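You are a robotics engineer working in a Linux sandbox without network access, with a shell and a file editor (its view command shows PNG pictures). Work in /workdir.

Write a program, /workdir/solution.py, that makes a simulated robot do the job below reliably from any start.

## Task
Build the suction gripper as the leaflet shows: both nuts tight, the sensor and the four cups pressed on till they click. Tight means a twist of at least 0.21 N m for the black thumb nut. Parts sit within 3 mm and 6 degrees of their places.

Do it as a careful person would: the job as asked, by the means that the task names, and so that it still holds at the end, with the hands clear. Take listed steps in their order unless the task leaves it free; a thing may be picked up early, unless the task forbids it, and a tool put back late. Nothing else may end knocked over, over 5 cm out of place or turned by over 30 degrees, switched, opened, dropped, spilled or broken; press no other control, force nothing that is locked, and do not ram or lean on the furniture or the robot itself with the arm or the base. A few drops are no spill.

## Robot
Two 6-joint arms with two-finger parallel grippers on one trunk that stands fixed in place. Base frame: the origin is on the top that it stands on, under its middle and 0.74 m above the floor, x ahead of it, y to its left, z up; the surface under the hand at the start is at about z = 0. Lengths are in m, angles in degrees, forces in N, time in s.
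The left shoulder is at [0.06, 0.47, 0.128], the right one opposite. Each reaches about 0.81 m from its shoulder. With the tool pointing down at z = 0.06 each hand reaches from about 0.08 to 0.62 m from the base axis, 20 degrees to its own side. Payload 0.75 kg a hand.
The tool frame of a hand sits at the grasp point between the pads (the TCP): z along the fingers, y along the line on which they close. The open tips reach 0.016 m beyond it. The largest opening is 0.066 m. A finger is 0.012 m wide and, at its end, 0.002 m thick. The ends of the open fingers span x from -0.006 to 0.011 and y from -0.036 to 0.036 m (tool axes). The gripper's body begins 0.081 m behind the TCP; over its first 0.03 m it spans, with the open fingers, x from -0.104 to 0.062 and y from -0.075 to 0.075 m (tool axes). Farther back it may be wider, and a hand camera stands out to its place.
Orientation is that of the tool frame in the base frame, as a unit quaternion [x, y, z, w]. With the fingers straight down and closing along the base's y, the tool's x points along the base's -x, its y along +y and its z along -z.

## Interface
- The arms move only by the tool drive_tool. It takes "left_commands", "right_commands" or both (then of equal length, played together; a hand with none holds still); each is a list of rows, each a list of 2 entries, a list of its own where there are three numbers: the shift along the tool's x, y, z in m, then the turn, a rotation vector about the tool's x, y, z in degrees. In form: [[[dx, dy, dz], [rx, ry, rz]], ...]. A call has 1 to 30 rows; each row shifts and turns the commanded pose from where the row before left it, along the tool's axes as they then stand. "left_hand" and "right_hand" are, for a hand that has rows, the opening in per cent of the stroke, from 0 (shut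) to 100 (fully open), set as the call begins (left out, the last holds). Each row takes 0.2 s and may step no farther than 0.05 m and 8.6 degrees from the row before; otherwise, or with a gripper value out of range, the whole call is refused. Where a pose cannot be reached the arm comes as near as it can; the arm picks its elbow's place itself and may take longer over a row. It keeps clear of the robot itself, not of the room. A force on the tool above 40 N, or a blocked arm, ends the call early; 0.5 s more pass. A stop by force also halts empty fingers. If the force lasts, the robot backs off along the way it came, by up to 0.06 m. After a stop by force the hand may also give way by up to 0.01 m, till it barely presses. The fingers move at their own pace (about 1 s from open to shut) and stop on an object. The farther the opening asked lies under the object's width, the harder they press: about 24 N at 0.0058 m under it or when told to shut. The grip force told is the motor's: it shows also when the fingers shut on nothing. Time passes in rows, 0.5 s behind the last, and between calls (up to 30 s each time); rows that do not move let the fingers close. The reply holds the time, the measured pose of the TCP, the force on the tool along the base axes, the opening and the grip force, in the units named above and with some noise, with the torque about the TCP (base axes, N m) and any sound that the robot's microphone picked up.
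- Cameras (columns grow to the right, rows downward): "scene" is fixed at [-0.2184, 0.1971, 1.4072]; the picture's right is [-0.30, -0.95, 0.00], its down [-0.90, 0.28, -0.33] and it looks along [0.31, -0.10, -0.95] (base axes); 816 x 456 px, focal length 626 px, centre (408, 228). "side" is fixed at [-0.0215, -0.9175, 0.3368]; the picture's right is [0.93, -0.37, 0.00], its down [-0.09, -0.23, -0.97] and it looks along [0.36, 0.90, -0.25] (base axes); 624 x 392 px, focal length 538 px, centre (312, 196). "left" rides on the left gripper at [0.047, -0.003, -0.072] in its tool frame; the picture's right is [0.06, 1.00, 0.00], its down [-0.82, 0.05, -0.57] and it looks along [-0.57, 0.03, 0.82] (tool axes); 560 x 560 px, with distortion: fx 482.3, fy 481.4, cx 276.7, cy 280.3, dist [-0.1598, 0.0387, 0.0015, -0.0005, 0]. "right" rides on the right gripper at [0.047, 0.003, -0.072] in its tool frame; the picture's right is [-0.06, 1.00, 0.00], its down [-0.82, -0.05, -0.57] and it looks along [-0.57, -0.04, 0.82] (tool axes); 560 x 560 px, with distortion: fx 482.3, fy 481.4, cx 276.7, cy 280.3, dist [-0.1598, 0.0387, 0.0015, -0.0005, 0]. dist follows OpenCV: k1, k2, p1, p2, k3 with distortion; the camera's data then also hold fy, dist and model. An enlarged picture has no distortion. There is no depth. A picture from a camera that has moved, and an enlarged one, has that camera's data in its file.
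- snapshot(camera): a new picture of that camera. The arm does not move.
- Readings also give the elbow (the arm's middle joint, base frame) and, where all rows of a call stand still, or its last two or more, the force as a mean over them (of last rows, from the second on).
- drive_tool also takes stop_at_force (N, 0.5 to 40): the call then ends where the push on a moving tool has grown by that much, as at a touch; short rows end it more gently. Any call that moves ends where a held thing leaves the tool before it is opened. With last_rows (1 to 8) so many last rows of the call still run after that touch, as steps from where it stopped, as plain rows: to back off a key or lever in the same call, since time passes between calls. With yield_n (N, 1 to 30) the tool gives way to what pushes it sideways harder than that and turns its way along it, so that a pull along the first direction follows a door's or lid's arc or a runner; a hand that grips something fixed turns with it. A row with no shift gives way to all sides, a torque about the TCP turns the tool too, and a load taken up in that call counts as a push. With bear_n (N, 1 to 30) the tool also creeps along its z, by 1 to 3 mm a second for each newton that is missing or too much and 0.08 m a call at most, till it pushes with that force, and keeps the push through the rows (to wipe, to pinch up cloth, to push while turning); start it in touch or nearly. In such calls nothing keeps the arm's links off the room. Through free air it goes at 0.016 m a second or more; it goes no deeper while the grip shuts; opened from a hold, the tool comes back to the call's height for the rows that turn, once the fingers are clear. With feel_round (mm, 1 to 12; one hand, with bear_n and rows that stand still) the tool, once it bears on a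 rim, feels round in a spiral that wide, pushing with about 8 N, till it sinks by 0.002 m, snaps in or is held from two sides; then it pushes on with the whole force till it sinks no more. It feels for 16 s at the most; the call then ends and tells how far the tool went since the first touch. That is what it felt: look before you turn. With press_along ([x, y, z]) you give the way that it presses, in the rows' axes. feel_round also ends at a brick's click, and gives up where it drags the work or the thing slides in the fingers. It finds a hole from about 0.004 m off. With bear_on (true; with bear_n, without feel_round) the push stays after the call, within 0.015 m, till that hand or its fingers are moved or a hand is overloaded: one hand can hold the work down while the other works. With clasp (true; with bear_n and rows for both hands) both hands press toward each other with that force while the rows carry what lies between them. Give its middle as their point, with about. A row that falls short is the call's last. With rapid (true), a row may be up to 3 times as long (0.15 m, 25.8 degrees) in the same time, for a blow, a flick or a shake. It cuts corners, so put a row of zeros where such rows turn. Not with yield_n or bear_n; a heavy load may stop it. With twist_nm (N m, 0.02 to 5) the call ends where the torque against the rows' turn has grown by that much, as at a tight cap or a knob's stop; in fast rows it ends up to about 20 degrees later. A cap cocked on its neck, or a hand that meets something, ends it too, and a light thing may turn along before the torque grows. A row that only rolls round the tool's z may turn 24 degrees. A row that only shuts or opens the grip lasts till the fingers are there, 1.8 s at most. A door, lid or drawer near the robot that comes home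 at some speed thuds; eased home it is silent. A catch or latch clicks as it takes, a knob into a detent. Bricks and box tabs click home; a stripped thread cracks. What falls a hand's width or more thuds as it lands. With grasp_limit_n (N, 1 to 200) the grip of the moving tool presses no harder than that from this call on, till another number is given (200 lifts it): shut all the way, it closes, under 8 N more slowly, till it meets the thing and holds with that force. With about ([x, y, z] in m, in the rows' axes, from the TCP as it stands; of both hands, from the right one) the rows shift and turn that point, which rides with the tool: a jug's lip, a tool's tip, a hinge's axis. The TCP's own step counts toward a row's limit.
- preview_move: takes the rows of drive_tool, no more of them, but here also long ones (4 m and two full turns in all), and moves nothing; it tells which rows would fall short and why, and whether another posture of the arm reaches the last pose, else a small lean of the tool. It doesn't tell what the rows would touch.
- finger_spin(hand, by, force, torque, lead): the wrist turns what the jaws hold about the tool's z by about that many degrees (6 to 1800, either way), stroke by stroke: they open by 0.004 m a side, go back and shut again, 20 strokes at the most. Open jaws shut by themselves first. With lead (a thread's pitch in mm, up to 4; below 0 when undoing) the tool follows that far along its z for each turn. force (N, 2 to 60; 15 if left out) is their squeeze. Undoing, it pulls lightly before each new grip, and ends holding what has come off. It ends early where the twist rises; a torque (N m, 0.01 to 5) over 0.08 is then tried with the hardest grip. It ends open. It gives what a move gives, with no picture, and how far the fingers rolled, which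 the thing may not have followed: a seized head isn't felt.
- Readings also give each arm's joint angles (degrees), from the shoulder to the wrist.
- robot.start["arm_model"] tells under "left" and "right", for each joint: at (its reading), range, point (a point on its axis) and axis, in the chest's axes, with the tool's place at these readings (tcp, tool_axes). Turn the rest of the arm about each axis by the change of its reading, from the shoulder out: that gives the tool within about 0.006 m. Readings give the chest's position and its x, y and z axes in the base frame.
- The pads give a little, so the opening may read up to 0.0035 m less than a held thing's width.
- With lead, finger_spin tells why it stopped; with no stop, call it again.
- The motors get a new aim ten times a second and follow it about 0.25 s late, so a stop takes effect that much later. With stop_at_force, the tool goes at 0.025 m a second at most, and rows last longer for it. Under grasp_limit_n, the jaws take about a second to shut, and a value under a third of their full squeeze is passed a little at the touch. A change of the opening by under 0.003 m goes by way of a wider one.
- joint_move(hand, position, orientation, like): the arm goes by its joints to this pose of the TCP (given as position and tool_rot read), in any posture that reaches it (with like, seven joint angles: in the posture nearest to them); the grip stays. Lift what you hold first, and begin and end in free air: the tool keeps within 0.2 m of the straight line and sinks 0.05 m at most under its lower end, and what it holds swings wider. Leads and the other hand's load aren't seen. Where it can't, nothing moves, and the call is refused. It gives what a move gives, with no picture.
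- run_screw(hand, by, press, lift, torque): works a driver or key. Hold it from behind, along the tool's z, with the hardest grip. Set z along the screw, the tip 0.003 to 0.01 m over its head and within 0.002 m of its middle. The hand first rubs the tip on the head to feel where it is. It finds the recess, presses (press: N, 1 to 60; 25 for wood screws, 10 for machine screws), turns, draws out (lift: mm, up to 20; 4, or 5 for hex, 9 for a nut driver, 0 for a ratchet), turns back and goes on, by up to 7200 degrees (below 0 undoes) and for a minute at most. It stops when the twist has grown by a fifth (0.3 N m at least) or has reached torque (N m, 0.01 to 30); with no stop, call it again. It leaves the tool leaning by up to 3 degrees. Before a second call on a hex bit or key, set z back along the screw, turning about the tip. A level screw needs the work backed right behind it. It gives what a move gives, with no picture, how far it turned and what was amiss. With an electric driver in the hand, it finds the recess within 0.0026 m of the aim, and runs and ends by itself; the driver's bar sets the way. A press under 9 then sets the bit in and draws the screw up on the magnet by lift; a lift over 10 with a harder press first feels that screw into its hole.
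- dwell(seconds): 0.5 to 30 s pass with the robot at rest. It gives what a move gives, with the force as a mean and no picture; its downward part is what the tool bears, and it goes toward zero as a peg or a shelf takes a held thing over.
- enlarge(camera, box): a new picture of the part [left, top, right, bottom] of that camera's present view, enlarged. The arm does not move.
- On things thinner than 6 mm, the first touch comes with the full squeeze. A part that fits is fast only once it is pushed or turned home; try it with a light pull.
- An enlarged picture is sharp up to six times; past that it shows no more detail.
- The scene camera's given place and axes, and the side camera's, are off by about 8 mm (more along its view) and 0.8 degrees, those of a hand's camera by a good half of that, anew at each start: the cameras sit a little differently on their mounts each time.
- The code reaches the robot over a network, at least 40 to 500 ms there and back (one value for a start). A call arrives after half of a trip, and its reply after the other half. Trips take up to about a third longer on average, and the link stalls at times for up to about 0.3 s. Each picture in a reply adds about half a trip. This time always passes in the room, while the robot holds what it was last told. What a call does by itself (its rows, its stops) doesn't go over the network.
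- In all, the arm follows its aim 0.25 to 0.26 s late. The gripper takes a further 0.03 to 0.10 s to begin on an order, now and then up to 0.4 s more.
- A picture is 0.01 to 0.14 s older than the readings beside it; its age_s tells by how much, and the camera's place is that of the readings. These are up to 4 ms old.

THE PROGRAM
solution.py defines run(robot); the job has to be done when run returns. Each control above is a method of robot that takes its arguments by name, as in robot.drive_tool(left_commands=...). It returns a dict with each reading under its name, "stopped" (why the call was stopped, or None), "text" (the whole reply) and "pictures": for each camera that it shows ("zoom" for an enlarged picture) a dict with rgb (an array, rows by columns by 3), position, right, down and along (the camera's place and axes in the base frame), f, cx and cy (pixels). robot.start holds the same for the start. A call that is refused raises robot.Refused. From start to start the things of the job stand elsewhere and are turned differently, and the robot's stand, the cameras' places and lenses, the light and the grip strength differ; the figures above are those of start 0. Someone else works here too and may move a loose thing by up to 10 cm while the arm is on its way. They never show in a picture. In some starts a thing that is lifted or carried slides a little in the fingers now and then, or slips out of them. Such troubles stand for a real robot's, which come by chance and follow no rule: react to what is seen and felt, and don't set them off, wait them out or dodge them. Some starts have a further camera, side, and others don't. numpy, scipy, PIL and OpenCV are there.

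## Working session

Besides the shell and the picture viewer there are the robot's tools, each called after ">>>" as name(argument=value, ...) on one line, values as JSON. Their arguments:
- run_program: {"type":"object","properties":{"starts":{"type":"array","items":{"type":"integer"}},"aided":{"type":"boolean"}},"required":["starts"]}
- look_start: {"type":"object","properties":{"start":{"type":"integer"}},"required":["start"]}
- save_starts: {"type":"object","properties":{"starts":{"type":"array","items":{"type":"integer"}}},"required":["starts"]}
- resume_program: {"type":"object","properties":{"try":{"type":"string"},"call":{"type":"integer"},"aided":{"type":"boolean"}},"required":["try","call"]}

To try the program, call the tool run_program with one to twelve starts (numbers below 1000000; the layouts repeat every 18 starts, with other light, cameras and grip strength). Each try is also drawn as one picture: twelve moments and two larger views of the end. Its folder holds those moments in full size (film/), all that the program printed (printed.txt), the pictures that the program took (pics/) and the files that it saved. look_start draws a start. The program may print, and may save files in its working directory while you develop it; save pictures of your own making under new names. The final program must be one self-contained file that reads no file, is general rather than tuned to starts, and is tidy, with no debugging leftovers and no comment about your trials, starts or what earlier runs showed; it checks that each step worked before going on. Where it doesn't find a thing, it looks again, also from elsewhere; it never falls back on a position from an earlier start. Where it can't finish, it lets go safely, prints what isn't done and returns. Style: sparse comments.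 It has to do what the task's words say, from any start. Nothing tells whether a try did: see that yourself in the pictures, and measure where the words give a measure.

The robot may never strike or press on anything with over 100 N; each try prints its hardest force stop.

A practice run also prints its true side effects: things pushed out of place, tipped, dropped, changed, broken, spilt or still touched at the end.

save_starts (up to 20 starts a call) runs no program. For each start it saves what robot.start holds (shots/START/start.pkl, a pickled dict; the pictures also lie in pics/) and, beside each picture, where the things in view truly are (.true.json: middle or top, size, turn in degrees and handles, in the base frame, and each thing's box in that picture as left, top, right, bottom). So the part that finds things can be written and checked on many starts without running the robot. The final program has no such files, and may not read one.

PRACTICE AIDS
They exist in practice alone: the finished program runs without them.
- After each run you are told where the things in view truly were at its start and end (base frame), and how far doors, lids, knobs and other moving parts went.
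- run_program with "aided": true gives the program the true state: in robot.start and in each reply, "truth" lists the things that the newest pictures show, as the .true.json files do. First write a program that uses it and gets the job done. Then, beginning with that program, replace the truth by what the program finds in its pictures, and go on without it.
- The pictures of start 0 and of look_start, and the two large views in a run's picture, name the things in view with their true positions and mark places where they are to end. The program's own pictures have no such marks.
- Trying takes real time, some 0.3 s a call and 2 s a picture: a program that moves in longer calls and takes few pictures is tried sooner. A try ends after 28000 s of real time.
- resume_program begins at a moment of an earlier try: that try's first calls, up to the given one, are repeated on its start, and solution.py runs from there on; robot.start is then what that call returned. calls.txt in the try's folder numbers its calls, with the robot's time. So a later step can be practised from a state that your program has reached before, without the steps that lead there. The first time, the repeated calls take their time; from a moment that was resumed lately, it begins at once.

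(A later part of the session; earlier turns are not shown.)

```bash
cd /workdir/dev; cat p9_job.py
```

```text
# ---------------------------------------------------------------- the job

RELAY_COST = 2.5
CLEAR = 40 * MM
TIGHT = 0.21
PINCHED = 26 * MM
FINGERTIP = (4.6, 0, 17)


def prices(reaches):
    return np.array([reach.cost + reach.grip.cost / 2 if reach else np.inf for reach in reaches])


def cheapest(reaches, what):
    if not any(reaches):
        raise Trouble("no way to reach " + what)
    return reaches[prices(reaches).argmin()]


class Job(Cell):
    def build(self):
        self.set_up()
        self.explore()
        for step in self.steps:
            while not all(seat.done for seat in step):
                stock = [part.middle() for part in self.loose if part.kind is step[0].kind] or [np.zeros(3)]
                self.complete(max((seat for seat in step if not seat.done),
                                  key=lambda seat: np.linalg.norm(self.place(seat)[:3, 3] - np.mean(stock, 0))))

    def complete(self, seat):
        for attempt in range(7):
            try:
                if attempt:
                    self.recover()
                if not seat.filled:
                    self.clear_under(seat)
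                    self.fit(self.fetch(seat), seat)
                if seat.kind not in CLICKING or self.unlatched():
                    self.review(seat)
                if seat.kind is NUT:
                    self.screw_down(seat)
                self.secure(seat)
                seat.done = True
                return
            except (Trouble, ValueError, self.robot.Refused) as trouble:
                reason = trouble
        raise Hopeless("%s: %s" % (seat.kind.name, reason))

    def place(self, seat):
        return self.body() @ seat.pose()

    def reaches(self, kind, T, grips, without=None, focus=None, arms=None):
        rooms = [self.room(arm, without) for arm in arms or self.arms]
        return [room.reach(kind, T, grip, focus) for room in rooms for grip in grips]

    def plan(self, seat, parts):
        """Chooses a part and a way to take it; also tells how to set it down, if it cannot go straight to the seat."""
        kind = seat.kind
        ends = prices(self.reaches(kind, self.place(seat), kind.grips, focus=self.body()[:3, 3]))
        ends += np.tile(kind.fitting_costs, 2)
        picks = [self.reaches(kind, part.T, kind.grips, part) for part in parts]
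        taking = np.array([prices(pick) + 2 * part.failures for part, pick in zip(parts, picks)])
        part = parts[taking.min(1).argmin()]
        stops, risks, onward, via = [], [], ends, np.full((1, len(ends)), np.inf)
        for slant in kind.leans[kind.leans < 2]:
            if (taking + onward).min() < taking.min() + ends.min() + RELAY_COST * (1 + (slant > 0)) + 0.5:
                break
            for spot, attitude in itertools.product(self.free_spots(part), kind.attitudes(8)):
                if attitude[0] == slant:
                    stops.append(self.reaches(kind, kind.resting(spot, *attitude), kind.grips))
                    risks.append(RELAY_COST + 1.5 * (slant > 0))
            table = np.array([prices(stop) for stop in stops]).reshape(-1, len(ends))
            for _ in range(3 * bool(stops)):
                via = table + ((table + onward).min(1) + risks)[:, None]
                onward = np.minimum(ends, via.min(0))
        index, hold = np.unravel_index((taking + onward).argmin(), taking.shape)
        if not np.isfinite(taking[index, hold] + onward[hold]):
            return parts[index], None, None
        return parts[index], picks[index][hold], stops[via[:, hold].argmin()][hold] if onward[hold] < ends[hold] else None

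    def fetch(self, seat):
        """Gets a part into a hand that can take it to the seat, by way of the table if need be."""
        kind = seat.kind
        for _ in range(9):
            parts = [part for part in self.loose if part.kind is kind] or self.search(kind)
            part, pick, _ = self.plan(seat, parts)
            if not self.inspect(part, pick and pick.arm) or part.kind is not kind:
                continue
            _, pick, drop = self.plan(seat, [part])
            if not pick:
                self.make_room(part)
            elif self.grasp(part, pick):
                if not drop:
                    return pick.arm
                self.put(drop)
        raise Trouble("could not get hold of one")

    def move_aside(self, part):
        """Takes a part to a roomy place; tells whether there was a way to take it."""
        if part not in self.loose or not self.inspect(part):
            return False
        picks = self.reaches(part.kind, part.T, part.kind.grips, part)
        if any(picks):
            pick = cheapest(picks, "it")
            if self.grasp(part, pick):
                self.set_aside(pick.arm)
        return any(picks)

    def make_room(self, part):
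        others = sorted((other for other in self.loose if other is not part), key=lambda other: other.gap(part.middle()))
        if not any(self.move_aside(other) for other in others if other.gap(part.middle()) < 0.09):
            raise Trouble("no room to take it")

    def clear_under(self, seat):
        """Moves away the small parts that a cross arm would stand over."""
        if seat.kind is CROSS_ARM:
            roof = spatial.cKDTree(apply(self.place(seat), CROSS_ARM.model.skin)[:, :2])
            for part in list(self.loose):
                if part.kind is not CROSS_ARM and roof.query(apply(part.T, part.kind.model.skin)[:, :2])[0].min() < 20 * MM:
                    self.move_aside(part)

    def grasp(self, part, reach):
        """Takes a part up; tells False if it is no longer where it was seen."""
        arm, kind, point = reach.arm, part.kind, reach.grip.point
        part.failures += 1
        self.move(arm, arm.joints(shift(*CLEAR * reach.way) @ reach.tool), reach.opening)
        view = arm.view()
        arm.mask_fingers(view)
        match = fit_on_table(view, kind.model, part.T @ reach.spin, solids_of(self.things(part)), 2.5, 4)
        if match.support < 0.26 or match.x @ match.x > 20:
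            return False
        tool = match.T @ inverse(reach.grip.G)
        if reach.way[2] > 0.99:
            arm.approach(tool, point, 20 * MM, 1.5 * MM)
        else:
            arm.line(shift(*22 * MM * reach.way) @ tool, 6 * MM)
            arm.settle(shift(*22 * MM * reach.way) @ tool, point, 0, 1.5 * MM)
        arm.stroke(tool, point, 1.5 * MM * reach.way, 3 * MM, learn=0.5)
        if np.linalg.norm(arm.settle(tool, point, 0, 1 * MM, tries=4)) > 4.5 * MM:
            self.draw_back(arm, reach.way)
            raise Trouble("something is in the way of the fingers")
        arm.relax(3, opening=0, grasp_limit_n=200)
        if not -4.5 * MM < arm.opening - reach.grip.width < 2 * MM:
            self.let_go(arm, reach.opening, reach.way)
            raise Trouble("the fingers did not close on it")
        self.loose.remove(part)
        arm.grip = reach.grip
        arm.held = Part(kind, arm.squared(inverse(arm.tool()) @ match.T))
        self.draw_back(arm, reach.way)
        self.check_hold(arm, arm.view())
        return True

    def draw_back(self, arm, way=Z, length=CLEAR):
        if way[2] > 0.99:
            arm.stroke(arm.tool(), PAD, length * way, 4 * MM)
        else:
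            arm.line(shift(*length * way) @ arm.tool(), 4 * MM)

    def let_go(self, arm, opening, way=Z):
        arm.rest(2, opening=opening)
        arm.held = None
        self.draw_back(arm, way)

    def check_hold(self, arm, view):
        if arm.opening < arm.grip.width / 3:
            raise Trouble("it has slipped out")
        if not arm.see_held(view):
            raise Trouble("it has shifted in the fingers")

    def put(self, reach):
        """Sets the held part on the table."""
        arm, kind, T = reach.arm, reach.arm.held.kind, reach.tool @ reach.grip.G
        self.move(arm, arm.joints(shift(*CLEAR * reach.way) @ reach.tool))
        arm.see_held(arm.view())
        tool = T @ inverse(arm.held.T)
        arm.approach(tool, PAD, 6 * MM, 2.5 * MM)
        arm.stroke(tool, PAD, -1.5 * MM * Z, 1.5 * MM)
        self.loose.append(Part(kind, T))
        self.let_go(arm, reach.opening, reach.way)

    def set_aside(self, arm):
        kind = arm.held.kind
        spots = self.free_spots(Part(kind, arm.tool() @ arm.held.T))
        for grip, slant in itertools.product((arm.grip._replace(G=arm.held.T), arm.grip), kind.leans):
            drops = [drop for spot in spots for attitude in kind.attitudes(8) if attitude[0] == slant
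                     for drop in self.reaches(kind, kind.resting(spot, *attitude), [grip], arms=[arm])]
            if any(drops):
                arm.held.T = grip.G
                return self.put(cheapest(drops, "the table"))
        raise Trouble("no place to set it down")

    def sight(self, arm, seat, free=True):
        """Measures the held part and the seat in one picture; gives the seat's pose, or None."""
        view = arm.view()
        self.check_hold(arm, view)
        arm.mask_fingers(view)
        match = self.calibration.observe(arm, view, arm.in_hand(), learn=free)
        return arm.camera() @ match.T @ seat.pose() if match.good else None

    def fit(self, arm, seat):
        """Takes the held part to its seat, slides it on, and presses it if it is one that clicks."""
        kind, latched = seat.kind, self.ear.latched
        reach = cheapest(self.reaches(kind, self.place(seat), [arm.grip._replace(G=arm.held.T)],
                                      focus=self.body()[:3, 3], arms=[arm]), "its seat")
        over = arm.joints(shift(z=kind.travel + 25 * MM) @ reach.tool)
        self.move(arm, self.room(arm).raised(over, reach.tool[2, 3] + 0.15 - seat.pose()[2, 3]))
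        self.calibration.loosen(1 * MM, 0.7 * DEG)
        T = self.sight(arm, seat)
        if T is None:
            raise Trouble("the body is not where it was")

        def look(free):
            seen = self.sight(arm, seat, free)
            T[:] = T if seen is None else seen

        def goal(height=0.0):
            return shift(z=height) @ T @ reach.spin @ inverse(arm.held.T)

        def foot():
            return (arm.held.T @ inverse(reach.spin))[:3, 3]

        def miss():
            return apply(arm.tool(), foot()) - T[:3, 3]

        def reached(depth):
            return self.ear.latched > latched or miss()[2] < kind.travel - depth and np.hypot(*miss()[:2]) < 5 * MM

        def sink(depth, least):
            if not reached(least):
                arm.stroke(goal(), foot(), (kind.travel - depth) * Z, 1.5 * MM)
                if kind is SPRING:
                    look(False)
            if not reached(least):
                arm.feel_round(4 * MM)
                if self.ear.latched == latched:
                    look(False)
            return reached(least)

        upright_at = 27 * MM * (kind is SPRING)
        for _ in range(5):
            arm.approach(goal(upright_at), foot(), kind.travel - upright_at + 14 * MM, 2.5 * MM)
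            look(True)
            arm.stroke(goal(), foot(), (kind.travel + 4 * MM) * Z, learn=0.5)
            arm.settle(goal(), foot(), kind.travel + 4 * MM, 0.55 * MM)
            if all(sink(*stage) for stage in kind.stages):
                break
            self.draw_back(arm, length=max(kind.travel - miss()[2], 0) + 18 * MM)
        else:
            raise Trouble("it does not go on")
        if kind in (CROSS_ARM, SPRING):
            arm.stroke(goal(), foot(), (2 if kind is SPRING else -2) * MM * Z, 2 * MM)
        if kind is CROSS_ARM:
            for angle in (2, -2, 3.5, -3.5):
                if miss()[2] > 2.5 * MM:
                    arm.stroke(nudge(goal(), np.r_[0, 0, 0, Z * angle * DEG], T[:3, 3]), foot(), -2 * MM * Z)
        self.fill(seat)
        self.last_seen[kind] = T[:3, 3] * (1, 1, 0)
        if kind in CLICKING:
            self.press_till_click(arm, foot(), (6, 9, 11.5, 14))
        self.let_go(arm, reach.opening)

    def unlatched(self):
        return sum(seat.filled and seat.kind in CLICKING for seat in self.seats) > self.ear.latched

    def press_till_click(self, arm, point, forces):
        latched, start = self.ear.latched, apply(arm.tool(), point)
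        for force in forces:
            if self.unlatched() and self.ear.latched == latched and np.linalg.norm(apply(arm.tool(), point) - start) < 6 * MM:
                arm.press(force, point)

    def secure(self, seat):
        """Presses on the parts that click, the nearest first, till each one has clicked and stayed."""
        for other in sorted(self.seats, key=lambda other: np.linalg.norm((other.pose() - seat.pose())[:3, 3])):
            if other.filled and other.kind in CLICKING and self.unlatched():
                self.push_home(other)
        if self.unlatched():
            raise Trouble("no click")

    def push_home(self, seat):
        """Presses on a part's top with the shut fingers."""
        pokes = grips(0, seat.kind.height / MM, range(-40, 41, 10), FINGERTIP)
        reach = cheapest(self.reaches(seat.kind, shift(z=4 * MM) @ self.place(seat), pokes, focus=self.body()[:3, 3]), "its top")
        arm, point = reach.arm, reach.grip.point
        self.move(arm, arm.joints(shift(z=30 * MM) @ reach.tool), 0)
        view = arm.view()
        arm.mask_fingers(view)
        self.calibration.observe(arm, view)
        tool = self.place(seat) @ reach.spin @ inverse(reach.grip.G)
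        arm.approach(tool, point, 4 * MM, 1 * MM)
        arm.stroke(tool, point, -3 * MM * Z)
        self.press_till_click(arm, point, (5, 8, 11, 14, 17, 20))
        self.draw_back(arm)

    def measure(self, seat, view, body, lift=0.0):
        """The pose of a seat's part in the body's frame, if it shows there; body is the body's pose in the view."""
        others = self.assembly(other for other in self.seats if other.filled and other is not seat)
        T = body @ shift(z=lift) @ seat.pose()
        modes = np.kron(np.eye(2), T[:3, :3]) * (0.8, 0.8, 3, 1.5, 1.5, 2) * POSE_UNITS
        match = locate(view, seat.kind.model, T, modes, others.solids.moved(body))
        return inverse(body) @ match.T if match.support > 0.27 else None

    def review(self, seat, screwed=False):
        """Checks by a picture that a part sits in its seat; a nut may stand higher till it is screwed down."""
        lift, play = (4 * MM, 6.5) if seat.kind is NUT and not screwed else (0, 5 if seat.kind is SPRING else 3)
        looks = 0
        for swing in (0, 60, -60, 120, -120):
            self.calibration.loosen(3 * MM, 2 * DEG)
            top = apply(self.place(seat), (seat.kind.height + 14 * MM) * Z)
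            arm = min(self.arms, key=lambda arm: np.linalg.norm(top - arm.shoulder))
            arm, view = self.look_at(top, 0.17, [arm], azimuth=bearing(top - arm.shoulder) + swing * DEG, tilt=18 * DEG)
            arm.mask_fingers(view)
            body = self.calibration.observe(arm, view)
            looks += body.good
            T = self.measure(seat, view, body.T, lift) if body.good else None
            if T is not None and (np.abs(difference(T, shift(z=lift) @ seat.pose())) < (3, 3, play, 6, 6, 6) * POSE_UNITS).all():
                if seat.kind is CROSS_ARM:
                    seat.offset = upright(T, seat.offset[2, 3])
                    self.fill(seat)
                return
        if looks < 3:
            raise Trouble("the body is not where it was")
        self.fill(seat, False)
        raise Trouble("it is not in its seat")

    def centre_on(self, arm, T):
        """Finds the nut near T and brings the tool onto its axis, with the open fingers round its head."""
        view = arm.view()
        arm.mask_fingers(view)
        for across in (1.5, 7):
            match = max((fit_on_table(view, KNOB, pose(about_z(a * DEG), T[:3, 3]), Solids(), across, 6) for a in (0, 15)),
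                        key=lambda match: match.score)
            if match.support > 0.35:
                break
        else:
            raise Trouble("the nut is out of sight")
        point = 11 * MM * Z
        R = turn(np.cross(arm.tool()[:3, 2], -Z)) @ arm.tool()[:3, :3]
        tool = pose(R, match.T[:3, 3] + 10 * MM * Z - R @ point)
        gap = np.abs(difference(tool, arm.tool()))
        if gap[2] > 10 * MM:
            arm.approach(tool, point, 2 * MM, 1 * MM)
        elif (gap > np.repeat([2, 1.2], 3) * POSE_UNITS).any():
            arm.stroke(tool, point, learn=0.5)
        arm.settle(tool, point, 0, 0.8 * MM, 1.5 * MM, tries=5)
        return match.T

    def spin(self, arm, pace, idle):
        """Turns the pinched nut on by one stroke, noting the twist of its free run; tells whether it resists."""
        for _ in range(3):
            reply = arm.roll(min(90 * DEG, 135 * DEG - arm.q[5]), pace, twist_nm=0.12)
            if reply["stopped"] or arm.twist > np.median(idle) + 0.15 or arm.opening < PINCHED:
                return True
            idle.append(arm.twist)
        return False

    def tighten(self, arm, friction):
        """Twists on in small steps; tells whether the nut has borne well over what makes it tight."""
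        twists = [0] * 5
        while len(twists) < 27 and arm.opening > PINCHED:
            arm.roll(1.5 * DEG)
            twists.append(arm.twist - friction)
            if np.mean(twists[-2:]) > 1.45 * TIGHT or np.mean(twists[-6:]) > 1.2 * TIGHT:
                return True
            if len(twists) > 14 and np.mean(twists[-4:]) < 0.3 * TIGHT:
                break
        return False

    def screw_down(self, seat):
        """Spins a nut down stroke by stroke and tightens it."""
        T = shift(z=5 * MM) @ self.place(seat)
        self.fill(seat, False)
        reaches = self.reaches(NUT, T, NUT.grips[:1], focus=self.body()[:3, 3])
        self.fill(seat)
        reach = cheapest(reaches, "the nut")
        arm, loose, idle = reach.arm, 44 * MM, [0.05]
        self.move(arm, np.r_[arm.joints(shift(z=27 * MM) @ reach.tool)[:5], -135 * DEG], loose)
        self.calibration.loosen(4 * MM, 4 * DEG)
        bottom, down = self.place(seat)[2, 3], np.array([0, 1, 0, 0, 0, 0])
        for _ in range(18):
            T = self.centre_on(arm, T)
            rest = T[2, 3] - bottom
            arm.send([arm.lead(arm.q + down * 0.25 * DEG * (rest > 6.9 * MM), down)] * 4, opening=0, grasp_limit_n=200)
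            start = arm.q[5]
            if self.spin(arm, (20 if rest > 2.2 * MM else 7) * DEG, idle) and arm.opening > PINCHED:
                if rest > 3.5 * MM:
                    arm.roll(max(start - arm.q[5], -120 * DEG))
                elif self.tighten(arm, max(np.median(idle), 0.04)):
                    break
            if arm.opening > PINCHED:
                arm.rest(2, opening=loose)
            else:
                self.let_go(arm, loose)
            arm.roll(-45 * DEG * ((arm.q[5] + 160 * DEG) // (45 * DEG)))
        else:
            raise Trouble("the nut does not get tight")
        self.let_go(arm, loose)
        self.review(seat, screwed=True)
        self.review(min(self.steps[0], key=lambda under: abs(under.offset[0, 3] - seat.offset[0, 3])))

    def recover(self):
        """Gets the hands clear and empty, and makes sure where the body stands."""
        for arm in self.arms:
            self.free_hand(arm)
        self.find_body()

    def free_hand(self, arm):
        arm.rest(opening=None if arm.held or arm.opening < 3 * MM else arm.opening + 8 * MM)
        if arm.held and arm.opening < arm.grip.width / 3:
            self.last_seen[arm.held.kind], arm.held = arm.tool()[:3, 3] * (1, 1, 0), None
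        if self.room(arm).slack(arm.q, arm.opening) < 10 * MM:
            self.draw_back(arm)
        if arm.held:
            self.set_aside(arm)

    def find_body(self):
        for attempt in range(4):
            if attempt:
                self.park()
                x, y, yaw = self.calibration.x[-3:]
                seen = scan([self.scene()], self.calibration.model, (x - 0.13, x + 0.13), (y - 0.13, y + 0.13),
                            yaw + np.arange(-90, 90, 4) * DEG, 4 * MM)[0][1]
                self.calibration.x[-3:] = *seen[:2, 3], bearing(seen[:3, 0])
            self.calibration.loosen(*((18 * MM, 3 * DEG) if attempt else (5 * MM, 4 * DEG)))
            arm, view = self.look_at(self.body()[:3, 3] + 0.08 * Z, 0.25, tilt=8 * attempt * DEG)
            arm.mask_fingers(view)
            if self.calibration.observe(arm, view).good:
                return
        raise Trouble("the body is not to be found")

    def finish(self):
        """Leaves the hands empty and clear, and tells what is not done."""
        for arm in self.arms if self.calibration else ():
            try:
                self.free_hand(arm)
                self.travel(arm, self.parking(arm))
            except (Trouble, self.robot.Refused) as trouble:
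                print("The %s hand is not parked: %s" % (arm.name, trouble))
        left = collections.Counter(seat.kind.name for seat in self.seats if not (seat.done and seat.filled))
        print("Not done: " + ", ".join("%d x %s" % (n, name) for name, n in left.items()) if left else "Done.")


def run(robot):
    job = Job(robot)
    try:
        job.build()
    except Exception as trouble:
        print("Stopped:", trouble)
    job.finish()
```

```bash
cd /workdir/dev; cat p2_models.py p7_find.py; cat d_log.py
```

```text
# ---------------------------------------------------------------- the things

def body_model():
    m = Model(2.5, 6)
    m.lathe([(70, 0), (70, 16)], rings=[1], sides=40)
    m.lathe([(29.5, 16), (29.5, 40)], rings=[0])
    m.box((-99.7, -24.6, 40), (99.7, 24.6, 59.7))
    m.cover(box_skin((-65, -48, 17), (65, 48, 45), 8))
    m.lathe([(11.85, 59.7), (11.85, 74)])
    m.ring(6.35, 74)
    for k in range(6):
        m.ring(7.25, 18.8, *54.1 * heading((30 + 60 * k) * DEG)[:2])
    for side in (-1, 1):
        m.lathe([(4, 59.7), (4, 86), (3, 87)], 70 * side, rings=[2], sides=8)
        for foot, way in ((54.4, -1), (85.7, 1)):
            section = [(foot + way * dx, z) for dx, z in ((0, 59.7), (0, 62.6), (2, 65.6), (7.9, 65.6), (7.9, 59.7))]
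            for x, z in section:
                m.line((side * x, -24.6, z), (side * x, 24.6, z))
            for (x, z) in section[1:3]:
                lo, hi = sorted((side * x, side * section[3][0]))
                m.box((lo, -24.6, 59.7), (hi, 24.6, z), edges=False)
    return m


def cross_arm_model():
    m = Model(2.0, 5)
    m.box((-85, -15, 0), (85, 15, 16))
    m.ring(4.8, 16)
    for side in (-1, 1):
        m.lathe([(3.85, 16), (3.85, 44.6), (3, 44.6), (3, 53.4), (1.8, 54.6)], 68 * side, rings=[0, 1, 4], sides=8)
    return m


def turned_model(spacing, profile, rings, holes=()):
    m = Model(spacing)
    m.lathe(profile, rings=rings, sides=24)
    for hole in holes:
        m.ring(*hole)
    return m


def spring_model():
    """A tube whose rims lie at the mean height of the first and the last coil."""
    m = turned_model(1.0, [(7.1, 0), (7.1, 28)], [], itertools.product((5.45, 7.1), (1.8, 26.2)))
    wall = Solids([box_planes(np.array([5.45, -1.8, 1.8]) * MM, np.array([6.85, 1.8, 26.2]) * MM)])
    m.solids = sum((wall.moved(pose(about_z(a))) for a in np.arange(12) * 30 * DEG), Solids())
    m.flanks[0][[3, 5]] = 1.8 * MM, 26.2 * MM
    return m


def knob_model():
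    """The thumb nut's head with its twelve flats, of which two face x and two face y."""
    m = Model(1.2)
    m.lathe([(15, 10), (15, 22)], rings=[], sides=12)
    m.ring(4.3, 22)
    rim = 15 * circle(24)[1::2]
    for (a, b), z in itertools.product(zip(rim, np.roll(rim, 1, 0)), (10, 22)):
        m.line(a + z * Z, b + z * Z)
    return m


def board_model(length, width, pegs):
    m = Model(3, 6)
    m.box((-length / 2, -width / 2, 0), (length / 2, width / 2, BOARD / MM))
    for x, y, radius, top in pegs:
        m.lathe([(radius, BOARD / MM), (radius, top)], x, y, rings=[1], sides=8)
    return m


def leaflet_model():
    """The leaflet on its easel, facing -x, with the frames round its pictures."""
    m = Model(5, 14)
    foot, top, heel = np.array([(-91, 0, 8), (58, 0, 265), (96.5, 0, 0)])
    half, slope = 210 * Y, unit(top - foot)
    hull = [p + half * side for p in (foot, top, heel, -heel) for side in (-1, 1)]
    m.solids.planes.append(hull_planes(np.array(hull) * MM))
    for p in (-heel, foot + 128 * slope, foot + 256 * slope, top):
        m.line(p - half, p + half)
    for y in (-210, -100, 0, 100, 210):
        m.line(foot + y * Y, foot + 256 * slope + y * Y)
    for p in np.vstack([-heel, steps(foot, top, m.grain), steps(heel, top, 2 * m.grain)]):
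        m.cover(steps(p - half, p + half, m.grain))
    return m


def stand_model():
    """The camera's pole and the feet of both arms."""
    m = Model(10, 12)
    m.lathe([(54, 0), (54, 95), (32, 100), (32, 600)])
    for side in (-1, 1):
        m.lathe([(105, 0), (105, 22), (55, 22), (55, 170)], 60, 470 * side)
    return m


Grip = collections.namedtuple("Grip", "G point width angle cost")


def grips(width, height, angles, pad=(4.5, 0, 12.5), slides=(0,)):
    """Pinches a part at a height, the tool at these angles to its axis; G is the part's pose in the tool's frame."""
    found = []
    for angle, slide in itertools.product(angles, slides):
        R = tool_frame(0, angle * DEG)
        G = inverse(pose(R, (np.array([slide, 0, height]) - R @ pad) * MM))
        cost = 0.3 * (min(abs(angle), 180 - abs(angle)) / 45) ** 2 + abs(slide) / 20
        found.append(Grip(G, np.array(pad) * MM, width * MM, angle * DEG, cost))
    return found


class Kind:
    """A sort of part: its shape, the heights between which it has its colour, its resting leans and its grips.

    Travel is the way from the first touch to its seat; fitting is the best grip angle for that, and its leeway.
    Each stage of that way is a depth to aim for, and the least depth that shows that the part has gone on.
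    """

    def __init__(self, name, model, colour, band, leans, holds, travel, stages, fitting, spins=24, two_ended=False):
        self.name, self.model, self.colour, self.grips = name, model, colour, holds
        offs = np.array([grip.angle / DEG - fitting[0] for grip in holds]) / fitting[1]
        self.fitting_costs = np.where(np.abs(offs) < 1, 1.5 * offs ** 2, np.inf)
        self.leans, self.travel, self.stages = np.array(leans) * DEG, travel * MM, np.array(stages) * MM
        self.spins = [pose(about_z(a)) for a in np.arange(spins) * 2 * np.pi / spins]
        self.height = model.skin[:, 2].max()
        self.middle = self.height / 2 * Z
        if two_ended:
            self.spins += [pose(about_y(np.pi), 2 * self.middle) @ spin for spin in self.spins]
        patch = model.skin[np.abs(model.skin[:, 2] / MM - np.mean(band)) < np.ptp(band) / 2 + 0.1]
        self.patch = patch[spatial.ConvexHull(patch).vertices]

    def resting(self, place, slant=0.0, azimuth=0.0):
        """Its pose with the middle over a place and the lowest point level with it."""
        R = about_z(azimuth) @ about_y(slant)
        return pose(R, np.r_[(place - R @ self.middle)[:2], place[2] - (self.model.skin @ R[2]).min()])

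    def attitudes(self, turns):
        """The leans and azimuths that it can rest at, with so many azimuths where they matter."""
        if len(self.spins) == 2:
            return [(0, a) for a in np.arange(turns) * np.pi / turns]
        return [(slant, a) for slant in self.leans
                for a in np.arange(turns if np.sin(slant) > 0.1 else 1) * 2 * np.pi / turns]


BOARD = 12 * MM
BODY, KNOB, LEAFLET, STAND = body_model(), knob_model(), leaflet_model(), stand_model()
SPRING_BOARD = board_model(180, 110, [(x, y, 4, 24) for x in (-60, 0, 60) for y in (-30, 30)])
CUP_BOARD = board_model(200, 140, [(x, y, 3, 24) for x in (-70, 0) for y in (-37.5, 37.5)] + [(70, 0, 13, 26)])
HOLDER = np.vstack([15 * circle(12) + (70, 0, z) for z in (12, 26)]) * MM
FROM_TOP, FROM_BOTTOM = range(-60, 61, 10), [side * a for side in (-1, 1) for a in (125, 130, 140, 150, 160, 180)]
CROSS_ARM = Kind("cross arm", cross_arm_model(), "blue", (0, 16), [0],
                 grips(30, 10.5, (-25, -12, 0, 12), (4.2, 0, 13), (-15, 0, 15)), 27, [(6, 3.5)], (0, 110), spins=2)
NUT = Kind("thumb nut", turned_model(1.2, [(8.1, 0), (8.1, 10), (14.75, 10), (14.75, 22)], [0, 2, 3], [(4.3, 0), (4.3, 22)]),
           "dark", (0, 22), [0, 56, 90, 180],
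           grips(29.5, 12, [0], (0.5, 0, 9)) + grips(29.5, 14.5, [a for a in FROM_TOP if a])
           + grips(29.5, 13.5, FROM_BOTTOM + [-110, -90, -75, 75, 90, 110]), 11, [(6, 2)], (0, 1))
# The sensor and the cups are fitted with the camera seeing their side, a spring with it looking down the bore.
SENSOR = Kind("sensor", turned_model(1.5, [(6, 0), (6, 12.5), (8.85, 12.5), (8.85, 57.7), (8.4, 60.1), (8.4, 67.7)],
                                     [0, 2, 3, 4, 5]),
              "orange", (60, 68), [0, 90, 180], grips(18, 47, [*FROM_TOP, -90, 90]) + grips(18, 24, FROM_BOTTOM),
              12, [(6, 3.5), (14, 8)], (20, 31))
SPRING = Kind("spring", spring_model(), "dark", (0, 28), [0, 90],
              grips(15, 19, FROM_TOP) + grips(15, 14, (-90, -75, 75, 90)), 39, [(6, 3.5), (18, 14)], (-28, 13), two_ended=True)
CUP = Kind("cup", turned_model(1.4, [(8.95, 0), (8.95, 11.8), (15.7, 17.7), (12, 22), (15.5, 26.4), (12, 30), (20, 37)],
                               [0, 1, 2, 4, 6], [(3.2, 0)]),
           "green", (14, 37), [0, 73, 180],
           grips(40, 36.5, [*FROM_TOP, -75, 75], (4, 0, 10)) + grips(18, 4.5, FROM_BOTTOM),
           10, [(6, 3.5), (12, 6)], (22, 45))
KINDS, CLICKING = (CROSS_ARM, CUP, SENSOR, NUT, SPRING), (SENSOR, CUP)

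FINGER_EDGES = np.array([(17.3, 21.2, -25), (9.75, 0.1, 17.2), (-0.5, -0.1, 16.55), (-19.35, 5.2, -35)])
FINGER_HULL = np.vstack([FINGER_EDGES, corners((0, 0, 16), (10, 2, 17)), corners((-25, 6, -75), (27, 26, -46))])
# The gripper's rail, camera, motor and wrist as boxes in the tool's frame.
BULK = np.array([[(-22, -75, -96), (24, 75, -74)], [(20, -12, -90), (60, 12, -72)],
                 [(-107, -25, -136), (-30, 25, -92)], [(-36, -32, -220), (28, 32, -85)]]) * MM


def finger_points(points, opening, side):
    return (points * MM + Y * opening / 2) * (1, side, 1)


def fingers_model(opening):
    m = Model(1.5)
    for side in (-1, 1):
        points = finger_points(FINGER_EDGES, opening, side) / MM
            m.line(a, b)
        m.solids.planes.append(hull_planes(finger_points(FINGER_HULL, opening, side)))
    return m


HAND_SKIN = np.vstack([box_skin(*box, 20 * MM) for box in [*BULK, np.array([(-20, -58, -75), (20, 58, 17)]) * MM]])


# ---------------------------------------------------------------- finding things on the table

CELL = 1.5 * MM
GRID = np.dstack(np.meshgrid(np.arange(-0.12, 0.72, CELL), np.arange(-0.62, 0.62, CELL), 0.0)).astype(np.float32)


class Part:
    """A part with its pose: on the table, in the tool's frame while held, in the body's frame once fitted."""

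    def __init__(self, kind, T, quality=0.0):
        self.kind, self.T, self.quality = kind, T, quality
        self.failures = 0

    def middle(self):
        return apply(self.T, self.kind.middle)

    def gap(self, point):
        """How far a point lies outside the box round the part."""
        skin, local = self.kind.model.skin, apply(inverse(self.T), point)
        return np.maximum(skin.min(0) - local, local - skin.max(0)).max()


def on_table(places):
    return (np.abs(places[..., :2] - (0.28, 0)) < (0.32, 0.545)).all(-1)


def on_map(view, image, height=0.0):
    """An image of this view as it lies on a level; zero where the view tells nothing."""
    to_camera = inverse(view.camera)
    H = view.K @ np.c_[to_camera[:3, :2] * CELL, apply(to_camera, GRID[0, 0] + height * Z)]
    laid = cv2.warpPerspective(np.float32(image * view.free), H, GRID.shape[1::-1],
                               flags=cv2.INTER_LINEAR | cv2.WARP_INVERSE_MAP)
    rays = GRID - np.float32(view.camera[:3, 3])
    ahead = rays @ np.float32(view.camera[:3, 2]) > 0.03
    return laid * (ahead & (np.hypot(rays[..., 0], rays[..., 1]) < 1.5 * view.camera[2, 3]))


def cast(eye, points):
    """Where points seem to lie on the table."""
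    return eye + (points - eye) * eye[2] / np.maximum(eye[2] - points[:, 2:], 0.02)


def overlay(evidence, outline, reach, rim=4):
    """Slides an outline over a map of signs; gives its best score, which is 1 for a full fit, and that shift."""
    cells = ((outline - GRID[0, 0])[:, :2] / CELL).round().astype(np.int32)
    lo, r = cells.min(0) - rim, int(reach / CELL)
    inside = np.zeros((cells.max(0) - lo + rim + 1)[::-1], np.uint8)
    cv2.fillConvexPoly(inside, cv2.convexHull(cells - lo), 1)
    around = grown(inside, rim) & (inside == 0)
    template = np.float32(0.65 * inside / inside.sum() - 0.35 * around / around.sum())
    window = cv2.warpAffine(evidence, np.float32([[1, 0, r - lo[0]], [0, 1, r - lo[1]]]),
                            tuple(int(n) + 2 * r for n in inside.shape[::-1]), flags=cv2.INTER_NEAREST)
    _, score, _, best = cv2.minMaxLoc(cv2.matchTemplate(window, template, cv2.TM_CCORR))
    return score, np.r_[np.subtract(best, r) * CELL, 0]


def tones(view):
    """Brightness, redness and blueness, as logarithms."""
    r, g, b = np.moveaxis(np.log(cv2.GaussianBlur(view.rgb.astype(np.float32), (0, 0), 1) + 4), 2, 0)
    return np.array([(r + g + b) / 3, r - g, b - g])


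def colours(view, tint):
    """Signs that tell which pixels have a part's or a board's colour; tint is the table's redness and blueness."""
    bright, red, blue = tones(view) - np.float32([0, *tint])[:, None, None]
    size = int(0.06 * view.K[0, 0] / view.camera[2, 3])
    around = cv2.morphologyEx(bright, cv2.MORPH_CLOSE, np.ones((size, size), np.uint8))
    dim = around - bright
    pink = cv2.GaussianBlur(blue + 0.4 * red, (0, 0), 1.5)
    grey = (np.abs(red) < 0.18) & (np.abs(blue - 0.1) < 0.25)
    dark = np.uint8(grey & (dim > 0.3) & (pink > 0.02))
    masks = {"blue": (blue > 0.22) & (red < -0.16), "green": (red < -0.35) & (np.abs(blue + 0.1) < 0.28),
             "orange": (red > 0.2) & (blue < -0.12) & (red > -0.33 * blue),
             "dark": cv2.morphologyEx(dark, cv2.MORPH_CLOSE, np.ones((size // 14, size // 14), np.uint8))}
    signs = {colour: 2.0 * mask - 1 for colour, mask in masks.items()}
    signs["board"] = np.clip(pink / 0.03 - 1.2, -1, 1) * (grey & (dim < 0.6))
    return signs


def find_boards(evidence):
    """The poses of both boards on a map of signs, each up to a half turn."""
    found = []
    for model in (CUP_BOARD, SPRING_BOARD):
        choices = []
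        for yaw in np.arange(0, 180, 3) * DEG:
            T = pose(about_z(yaw), (0.3, 0, 0))
            score, move = overlay(evidence, apply(T, model.skin), 0.5, 8)
            choices.append((score, shift(*move) @ T))
        score, T = max(choices, key=lambda choice: choice[0])
        if score > 0.35:
            found.append((model, T))
            evidence = np.where(footprint(apply(T, model.skin)), 0, evidence)
    return found


def footprint(points):
    cells = ((points - GRID[0, 0])[:, :2] / CELL).round().astype(np.int32)
    return cv2.fillConvexPoly(np.zeros(GRID.shape[:2], np.uint8), cv2.convexHull(cells), 1) > 0


def levels(boards, place):
    """The heights of what may lie under a place."""
    gap = min([model.solids.distance(apply(inverse(T), [place * (1, 1, 0) + BOARD / 2 * Z]))[0] for model, T in boards],
              default=1)
    return [0.0] if gap > 5 * MM else [BOARD] if gap < -5 * MM else [0.0, BOARD]


def fit_on_table(view, model, T, solids, across=2.5, yaw=8):
    """Fits a thing that rests near the pose T; the match's pose is given in the base frame."""
    to_camera = inverse(view.camera)
    modes = np.kron(np.eye(2), to_camera[:3, :3]) * [across, across, 1.2, 1.5, 1.5, yaw] * POSE_UNITS
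    match = locate(view, model, to_camera @ T, modes, solids.moved(to_camera))
    match.T = view.camera @ match.T
    return match


def share_shown(view, part, solids):
    points = apply(part.T, part.kind.patch * 0.9 + part.kind.patch.mean(0) * 0.1)
    points = np.vstack([points, (points + points[::-1]) / 2])
    return (view.shows(view.pixels(points)) & ~solids.hide(view.camera[:3, 3], points, 2 * MM)).mean()


def find_parts(view, signs, boards, solids):
    """The parts that a view shows; solids are the fixed things that may hide them."""
    eye, found = view.camera[:3, 3], []
    clear = np.ones(GRID.shape[:2], np.float32)
    for colour in dict.fromkeys(kind.colour for kind in KINDS):
        kinds = [kind for kind in KINDS if kind.colour == colour]
        evidence = on_map(view, signs[colour])
        for model, T in boards:
            if model is CUP_BOARD and colour == "dark":
                evidence[footprint(cast(eye, apply(T, HOLDER)))] = 0
        spots, tried = peaks(evidence * clear), np.zeros((0, 3))
        while len(spots := spots[(spatial.distance.cdist(spots, tried) > 9 * MM).all(1)]):
            spot = spots[-1]
            tried = np.vstack([tried, spot])
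            part = explain(view, evidence * clear, spot, kinds, boards, solids)
            if part:
                found.append(part)
                solids = solids + part.kind.model.solids.moved(part.T)
                outline = part.kind.patch if part.kind is CROSS_ARM else part.kind.model.skin
                clear[footprint(cast(eye, apply(part.T, outline)))] = 0
                spots = peaks(evidence * clear)
    return found


def peaks(evidence):
    """The spots where a colour lies thickest, the thickest last."""
    strength = cv2.GaussianBlur(np.maximum(evidence, 0), (0, 0), 3)
    tops = (strength > 0.45) & (strength >= cv2.dilate(strength, np.ones((9, 9))))
    return GRID[tops][np.argsort(strength[tops])]


def guesses(view, evidence, spot, kinds, boards, solids):
    """Resting poses that would put a part's colour at a spot of the map, the likeliest first."""
    eye, found = view.camera[:3, 3], []
    for kind, height in itertools.product(kinds, (0.0, BOARD)):
        for slant, azimuth in kind.attitudes(18 if kind is CROSS_ARM else 12):
            T = kind.resting(height * Z, slant, azimuth)
            middle = apply(T, kind.patch.mean(0))
            place = spot + (eye - spot) * middle[2] / eye[2]
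            T = shift(*(place - middle)) @ T
            if on_table(place) and height in levels(boards, apply(T, kind.middle)) and not solids.hide(eye, place[None])[0]:
                score, move = overlay(evidence, cast(eye, apply(T, kind.patch)), 0.45 * np.ptp(kind.patch[:, 0]))
                found.append((score, kind, slant, shift(*move * (1 - place[2] / eye[2])) @ T))
    least = max([0.33] + [guess[0] - 0.3 for guess in found])
    ranked = []
    for score, kind, slant, T in found:
        edges = view.visible(kind.model, inverse(view.camera) @ T) if score > least else [[]]
        if len(edges[0]) > 12:
            agreement = view.shift_scores(*view.normals(inverse(view.camera) @ T, *edges), 2, 2.2 / eye[2]).max()
            ranked.append((0.5 * score + agreement + 0.05 * (slant == 0), kind, slant, T))
    return [guess[1:] for guess in sorted(ranked, key=lambda guess: -guess[0])]


def explain(view, evidence, spot, kinds, boards, solids):
    """The part that best accounts for a patch of colour, which seems to lie at a spot; or None."""
    eye, best, least, tries = view.camera[:3, 3], None, 0, collections.Counter()
    enough = 0.555 if eye[2] < 0.27 else 0.6
    for kind, slant, T in guesses(view, evidence, spot, kinds, boards, solids):
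        tries[kind, slant] += 1
        if tries[kind, slant] <= 2 + (slant > 0) and not (least > 1.02 and slant > 0):
            match = fit_on_table(view, kind.model, T, solids, 1.3 if kind is SPRING and tries[kind, slant] == 1 else 2.5)
            score = overlay(evidence, cast(eye, apply(match.T, kind.patch)), CELL)[0]
            merit, bonus = match.score + 0.5 * score, 0.06 * (slant == 0)
            inside = solids.distance(apply(match.T, kind.model.skin)).min() < -5 * MM
            if merit > max(least - bonus, enough) and match.support > 0.28 and score > 0.33 and not inside:
                sight = eye - apply(match.T, kind.middle)
                best, least = Part(kind, match.T, score * sight[2] ** 2 / np.linalg.norm(sight) ** 3), merit + bonus
    if best and share_shown(view, best, solids) > (0.4 if best.kind is CROSS_ARM else 0.8):
        return best
    return None


import pickle, glob, time, traceback, sys, io
np.set_printoptions(suppress=True, linewidth=200, precision=1)
D=dict(clock=0.0,calls=0,depth=0,T=None,views=[],replies=[],truth=[],stats=collections.Counter())
CAP=2500
LOG=open('log.txt','w')
def say(*a): print(f"{D['clock']:6.1f}"+' '*(1+D['depth']),*a,file=LOG,flush=True)
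def show(x):
    if isinstance(x,Part): return f"{x.kind.name}@{(x.middle()/MM).round()} lean {lean(x.T)/DEG:.0f}"
    if isinstance(x,Seat): return f"seat:{x.kind.name}{(x.pose()[:2,3]/MM).round()}"
    if isinstance(x,Reach): return f"<{x.arm.name} grip {x.grip.angle/DEG:.0f} cost {x.cost:.1f} tilt {180-lean(x.tool)/DEG:.0f} at {(x.tool[:3,3]/MM).round()} lean {lean(x.tool@x.grip.G)/DEG:.0f} way {x.way[2]:.1f}>"
    if isinstance(x,Arm): return x.name
    if isinstance(x,Kind): return x.name
    if isinstance(x,Match): return f"M({x.support:.2f},{x.count},{x.x@x.x:.0f},{getattr(x,'good','')})"
    if isinstance(x,(tuple,list)): return '('+', '.join(map(show,x))+')' if len(x)<5 else '[..]'
    if isinstance(x,np.ndarray): return str((x[:3,3] if x.ndim==2 else x)/MM)
    if isinstance(x,View): return 'view'
    return str(x)
def traced(cls,name,before=True,after=None):
    f=getattr(cls,name)
    def g(self,*a,**k):
        if before: say(name,*map(show,a))
        D['depth']+=1; t=time.process_time()
        try: r=f(self,*a,**k)
        except Exception as e:
            if not getattr(e,'said',0):
                e.said=1; say('!!',name,repr(e),[f'{x.name}:{x.lineno}' for x in traceback.extract_tb(e.__traceback__) if x.name!='g'][-3:])
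                if not(name=='look_at'): D['stats'][str(e)[:30]]+=1
            raise
        finally: D['depth']-=1
        if after: after(self,r,*a,**k)
        elif r is not None: say('=',name,show(r),f'{time.process_time()-t:.0f}s')
        return r
    setattr(cls,name,g)
traced(Job,'build',False)
for n in 'fetch plan inspect grasp put set_aside fit review screw_down push_home recover search make_room move_aside find_body set_up finish tighten'.split(): traced(Job,n)
traced(Job,'explore',after=lambda s,r:(say('loose',*map(show,sorted(s.loose,key=lambda p:p.kind.name))),say('boards',[(T[:2,3]/MM,round(bearing(T[:3,0])/DEG)) for m,T in s.boards]),D['stats'].update({'found%d'%len(s.loose):1})))
traced(Job,'look_at',False,lambda *a,**k:0); traced(Job,'travel',False,lambda *a,**k:0)
traced(Job,'sight',False,lambda s,r,*a,**k:D.update(T=r.copy() if r is not None else D['T']))
traced(Job,'let_go',False,lambda s,r,*a:D.update(T=None))
traced(Job,'measure',False,lambda s,r,seat,*a:say('measure',show(D['match']),None if r is None else difference(r,seat.pose())/POSE_UNITS))
traced(Job,'centre_on',False,lambda s,r,arm,T:say('nut',r[:3,3]/MM,'off',(apply(arm.tool(),11*MM*Z)-r[:3,3])/MM,[(t['centre'],t['yaw']) for t in D['seen'] if 'body' in t['name']]))
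traced(Job,'grasp',False,lambda s,r,p,reach:r and say('held',round(reach.arm.opening/MM,1),difference(reach.arm.held.T,reach.grip.G)/POSE_UNITS))
traced(Calibration,'observe',False,lambda s,r,*a,**k:say('observe',show(r)))
def foot(name):
    def after(a,r,*x,**k):
        if D['T'] is not None and a.held:
            W=a.tool()@a.held.T; f=min((W[:3,3],apply(W,a.held.kind.height*Z)),key=lambda p:p[2])
            say(name,(f-D['T'][:3,3])/MM-a.held.kind.travel/MM*Z,f'lean {min(lean(W),np.pi-lean(W))/DEG:.1f}',x[0] if name=='press' else '')
            if name=='feel_round': D['stats']['feel '+a.held.kind.name]+=1
    return after
for n in('stroke','settle','feel_round','press'): traced(Arm,n,False,foot(n))
traced(Arm,'roll',False,lambda a,r,ang,pace=1,**k:(k or abs(ang)<0.03) and say('r',round(ang/DEG),a.twist,round(a.opening/MM,1)))
_see=Arm.see_held
def see_held(a,v):
    T=a.held.T; r=_see(a,v); say('in hand',r,show(D['match']),difference(a.held.T,T)/POSE_UNITS); return r
Arm.see_held=see_held
_locate=locate
def locate(*a):
    D['match']=m=_locate(*a); return m
_view=Arm.view
def view(a):
    v=_view(a); D['views'].append(dict(call=D['calls'],clock=D['clock'],arm=a.name,q=a.q,opening=a.opening,camera=v.camera,mount=a.mount,held=a.held and (a.held.kind.name,a.held.T),truth=D['truth'])); return v
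Arm.view=view
class Spy:
    def __init__(s,r): s.r=r; s.start=r.start; s.Refused=r.Refused
    def __getattr__(s,k):
        def f(**a):
            if D['clock']>CAP and not D.get('capped'): D['capped']=1; raise Hopeless('CAP')
            r=getattr(s.r,k)(**a); D['calls']+=1; D['clock']=r.get('clock',D['clock']); D['truth']=r.get('truth',[]); D['seen']=D['truth'] or D.get('seen',[])
            if r.get('heard'): say('heard',r['heard'])
            if r.get('stopped'): say('stopped',r['stopped'][:70], 'twist_nm' in a and (r['left_torque'][2],r['right_torque'][2]) or '')
            if k!='snapshot': D['replies'].append((D['calls'],k,{x:(len(y) if 'commands' in x else y) for x,y in a.items()},{x:y for x,y in r.items() if x not in('text','pictures','truth')}))
            return r
        return f
class Saver(pickle.Pickler):
    def persistent_id(s,o):
        if isinstance(o,Spy): return 'robot'
        if isinstance(o,(type,Model,Kind)):
            for k,v in globals().items():
                if v is o: return k
class Loader(pickle.Unpickler):
    def persistent_load(s,k): return D['robot'] if k=='robot' else globals()[k]
_complete=Job.complete
def complete(s,seat):
    s.robot.dwell(seconds=0.5); Saver(open(f"state_{D['clock']:.2f}.pkl",'wb')).dump((s.__dict__,D['calls'])); say('=====',show(seat),'call',D['calls']); _complete(s,seat)
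Job.complete=complete
_run=run
def run(robot):
    say({k:v for k,v in __import__('os').environ.items() if 'THREAD' in k},cv2.getNumThreads())
    D['robot']=spy=Spy(robot); t=time.process_time()
    if robot.start['clock']>1:
        state,D['calls']=Loader(open(sorted(glob.glob(f"/workdir/runs/*/state_{robot.start['clock']:.2f}.pkl"))[-1],'rb')).load()
        Job.set_up=Job.explore=lambda s:0; Job.__init__=lambda s,r:s.__dict__.update(state)
    try: _run(spy)
    except Exception: say(traceback.format_exc()); print('CRASH',traceback.format_exc()[-300:])
    finally: pickle.dump(D['views'],open('views.pkl','wb')); pickle.dump(D['replies'],open('replies.pkl','wb')); print(dict(D['stats']),f'cpu {time.process_time()-t:.0f}',__import__('resource').getrusage(0).ru_maxrss//1024)
```

```bash
cd /workdir/dev; cat lg.sh rp.py st.py sh.py ed.py; ls /workdir/runs | tail -30; grep -n '!!\|=====' /workdir/runs/026_start40/log.txt | head -60
```

```text
#!/bin/bash
# lg.sh run from to [width]: compact log
awk -v a=$2 -v b=$3 '$1+0>=a && $1+0<=b' /workdir/runs/$1/log.txt | grep -v "   plan\|= fetch\| fetch \|  grasp \|  inspect\|= inspect True\|= grasp True" | awk '{t=$1; $1=""; if ($0 ~ /=====|!!|heard|stopped/) print "@" t $0; else print}' | sed 's/in hand True/ih/; s/ lean / l/g; s/observe/ob/; s/stroke/sk/; s/settle/se/; s/,True)/)/; s/stopped stopped in row/stop/; s/ way 1.0//; s/(left hand)\|(right hand)//; s/it sank and bears.*/sank/' | tr '\n' ';' | sed 's/@[0-9.]* =====/\n&/g; s/  */ /g; s/\[ /[/g; s/ \]/]/g' | cut -c1-${4:-3000}; echo
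import pickle,sys,numpy as np
np.set_printoptions(suppress=True,precision=1,linewidth=220)
def rows(run,a,b):
    for n,k,args,r in pickle.load(open(f'/workdir/runs/{run}/replies.pkl','rb')):
        if a<=r['clock']<=b:
            h='left' if 'left_commands' in args else 'right'
            print(n,r['clock'],h[0],{x.replace(h+'_','')[:5]:(round(y,1) if isinstance(y,float) else y) for x,y in args.items() if x!='press_along'},np.array(r[h+'_position'])*1e3,np.delete(r[h+'_joint angles'],2),np.array(r[h+'_force']).round(),round(r[h+'_opening']*1e3,1),r.get('heard') or '',(r['stopped'] or '')[:90])
if __name__=='__main__': rows(sys.argv[1],float(sys.argv[2]),float(sys.argv[3]))
from offline import *
class L(pickle.Unpickler):
    def persistent_load(s,k): return None if k=='robot' else globals()[k]
    def find_class(s,m,n): return globals()[n] if n in globals() and isinstance(globals()[n],type) and not m.startswith(('numpy','coll')) else super().find_class(m,n)
def states(run):
    for f in sorted(glob.glob(f'/workdir/runs/{run}/state_*.pkl'),key=lambda f:float(f.split('_')[-1][:-4])):
        j=Job.__new__(Job); j.__dict__.update(L(open(f,'rb')).load()[0]); yield float(f.split('_')[-1][:-4]),j
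if __name__=='__main__':
  np.set_printoptions(precision=1)
  for run in sys.argv[1:]:
    for t,j in list(states(run))[-6:]:
        for a in j.arms:
            if a.aim is not None: print(run[-2:],t,a.name[0],(a.aim-a.q-friction_band(a.q)[0])/DEG,'learnt',a.learnt[0]/DEG,a.learnt[1]/DEG)
import sys,glob,cv2
from util import sheet
# sh.py run cols size pattern...
run,cols,size=sys.argv[1],int(sys.argv[2]),int(sys.argv[3]); fs=[f for p in sys.argv[4:] for f in sorted(glob.glob(f'/workdir/runs/{run}/{p}'))]
ims=[]
for f in fs:
    im=cv2.imread(f)[:,:,::-1]; im=cv2.resize(im,(size,size*im.shape[0]//im.shape[1]),interpolation=cv2.INTER_AREA).copy(); cv2.putText(im,f.split('/')[-1][:-4],(3,14),0,0.5,(255,255,255),1); ims.append(im)
h=max(i.shape[0] for i in ims); ims=[cv2.copyMakeBorder(i,0,h-i.shape[0],0,0,0) for i in ims]
sheet(ims,'a',min(cols,len(ims)))
def sub(f,a,b,n=1):
    s=open('/workdir/dev/'+f).read()
    assert s.count(a)>=1,('missing',f,a[:70])
    assert n==0 or s.count(a)==n,('count',s.count(a),f,a[:70])
    open('/workdir/dev/'+f,'w').write(s.replace(a,b))
def between(f,a,b,new):
    s=open('/workdir/dev/'+f).read(); assert s.count(a)==1,('count',s.count(a),a); i=s.index(a); j=s.index(b,i+len(a)) if b else len(s)
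    open('/workdir/dev/'+f,'w').write(s[:i]+new+s[j:])
018_start5
018_start6
018_start8
019_start5
020_start5
021_start11
021_start12
021_start5
021_start6
021_start8
021_start9
022_start5
024_start18
024_start24
024_start26
024_start30
024_start33
024_start37
024_start38
024_start39
026_start32
026_start40
026_start41
026_start43
026_start45
026_start46
026_start47
026_start49
026_start52
026_start53
12: 203.0   ===== seat:cross arm[-70.   0.] call 68
50: 327.2   ===== seat:cross arm[70.  0.] call 127
77: 400.6   ===== seat:thumb nut[-70.   0.] call 156
170: 726.7   ===== seat:thumb nut[70.  0.] call 304
279:1293.2   ===== seat:sensor[0. 0.] call 493
305:1346.3   ===== seat:spring[-71.  69.] call 521
341:1439.8   ===== seat:spring[-70. -67.] call 562
377:1517.0   ===== seat:spring[70. 68.] call 602
413:1610.7   ===== seat:spring[ 70. -68.] call 641
423:1639.2      !! grasp Trouble('it has shifted in the fingers') ['grasp:1887', 'check_hold:1905']
465:1740.0   ===== seat:cup[70. 68.] call 703
474:1777.0      !! grasp Trouble('the fingers did not close on it') ['grasp:1882']
502:1853.6   ===== seat:cup[ 70. -68.] call 754
528:1912.4   ===== seat:cup[-70. -67.] call 780
554:1975.5   ===== seat:cup[-71.  69.] call 809
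563:1991.0       !! travel Trouble('no free way for the right arm') ['travel:1544', 'route:1194']
575:2074.6       !! travel Trouble('no free way for the right arm') ['travel:1544', 'route:1194']
587:2165.7     !! make_room Trouble('no room to take it') ['make_room:1849']
599:2248.2       !! travel Trouble('no free way for the right arm') ['travel:1544', 'route:1194']
611:2339.3     !! make_room Trouble('no room to take it') ['make_room:1849']
623:2421.6       !! travel Trouble('no free way for the right arm') ['travel:1544', 'route:1194']
631:2500.9       !! travel Hopeless('CAP') ['take_aim:814', 'call:805', 'f:2255']
```

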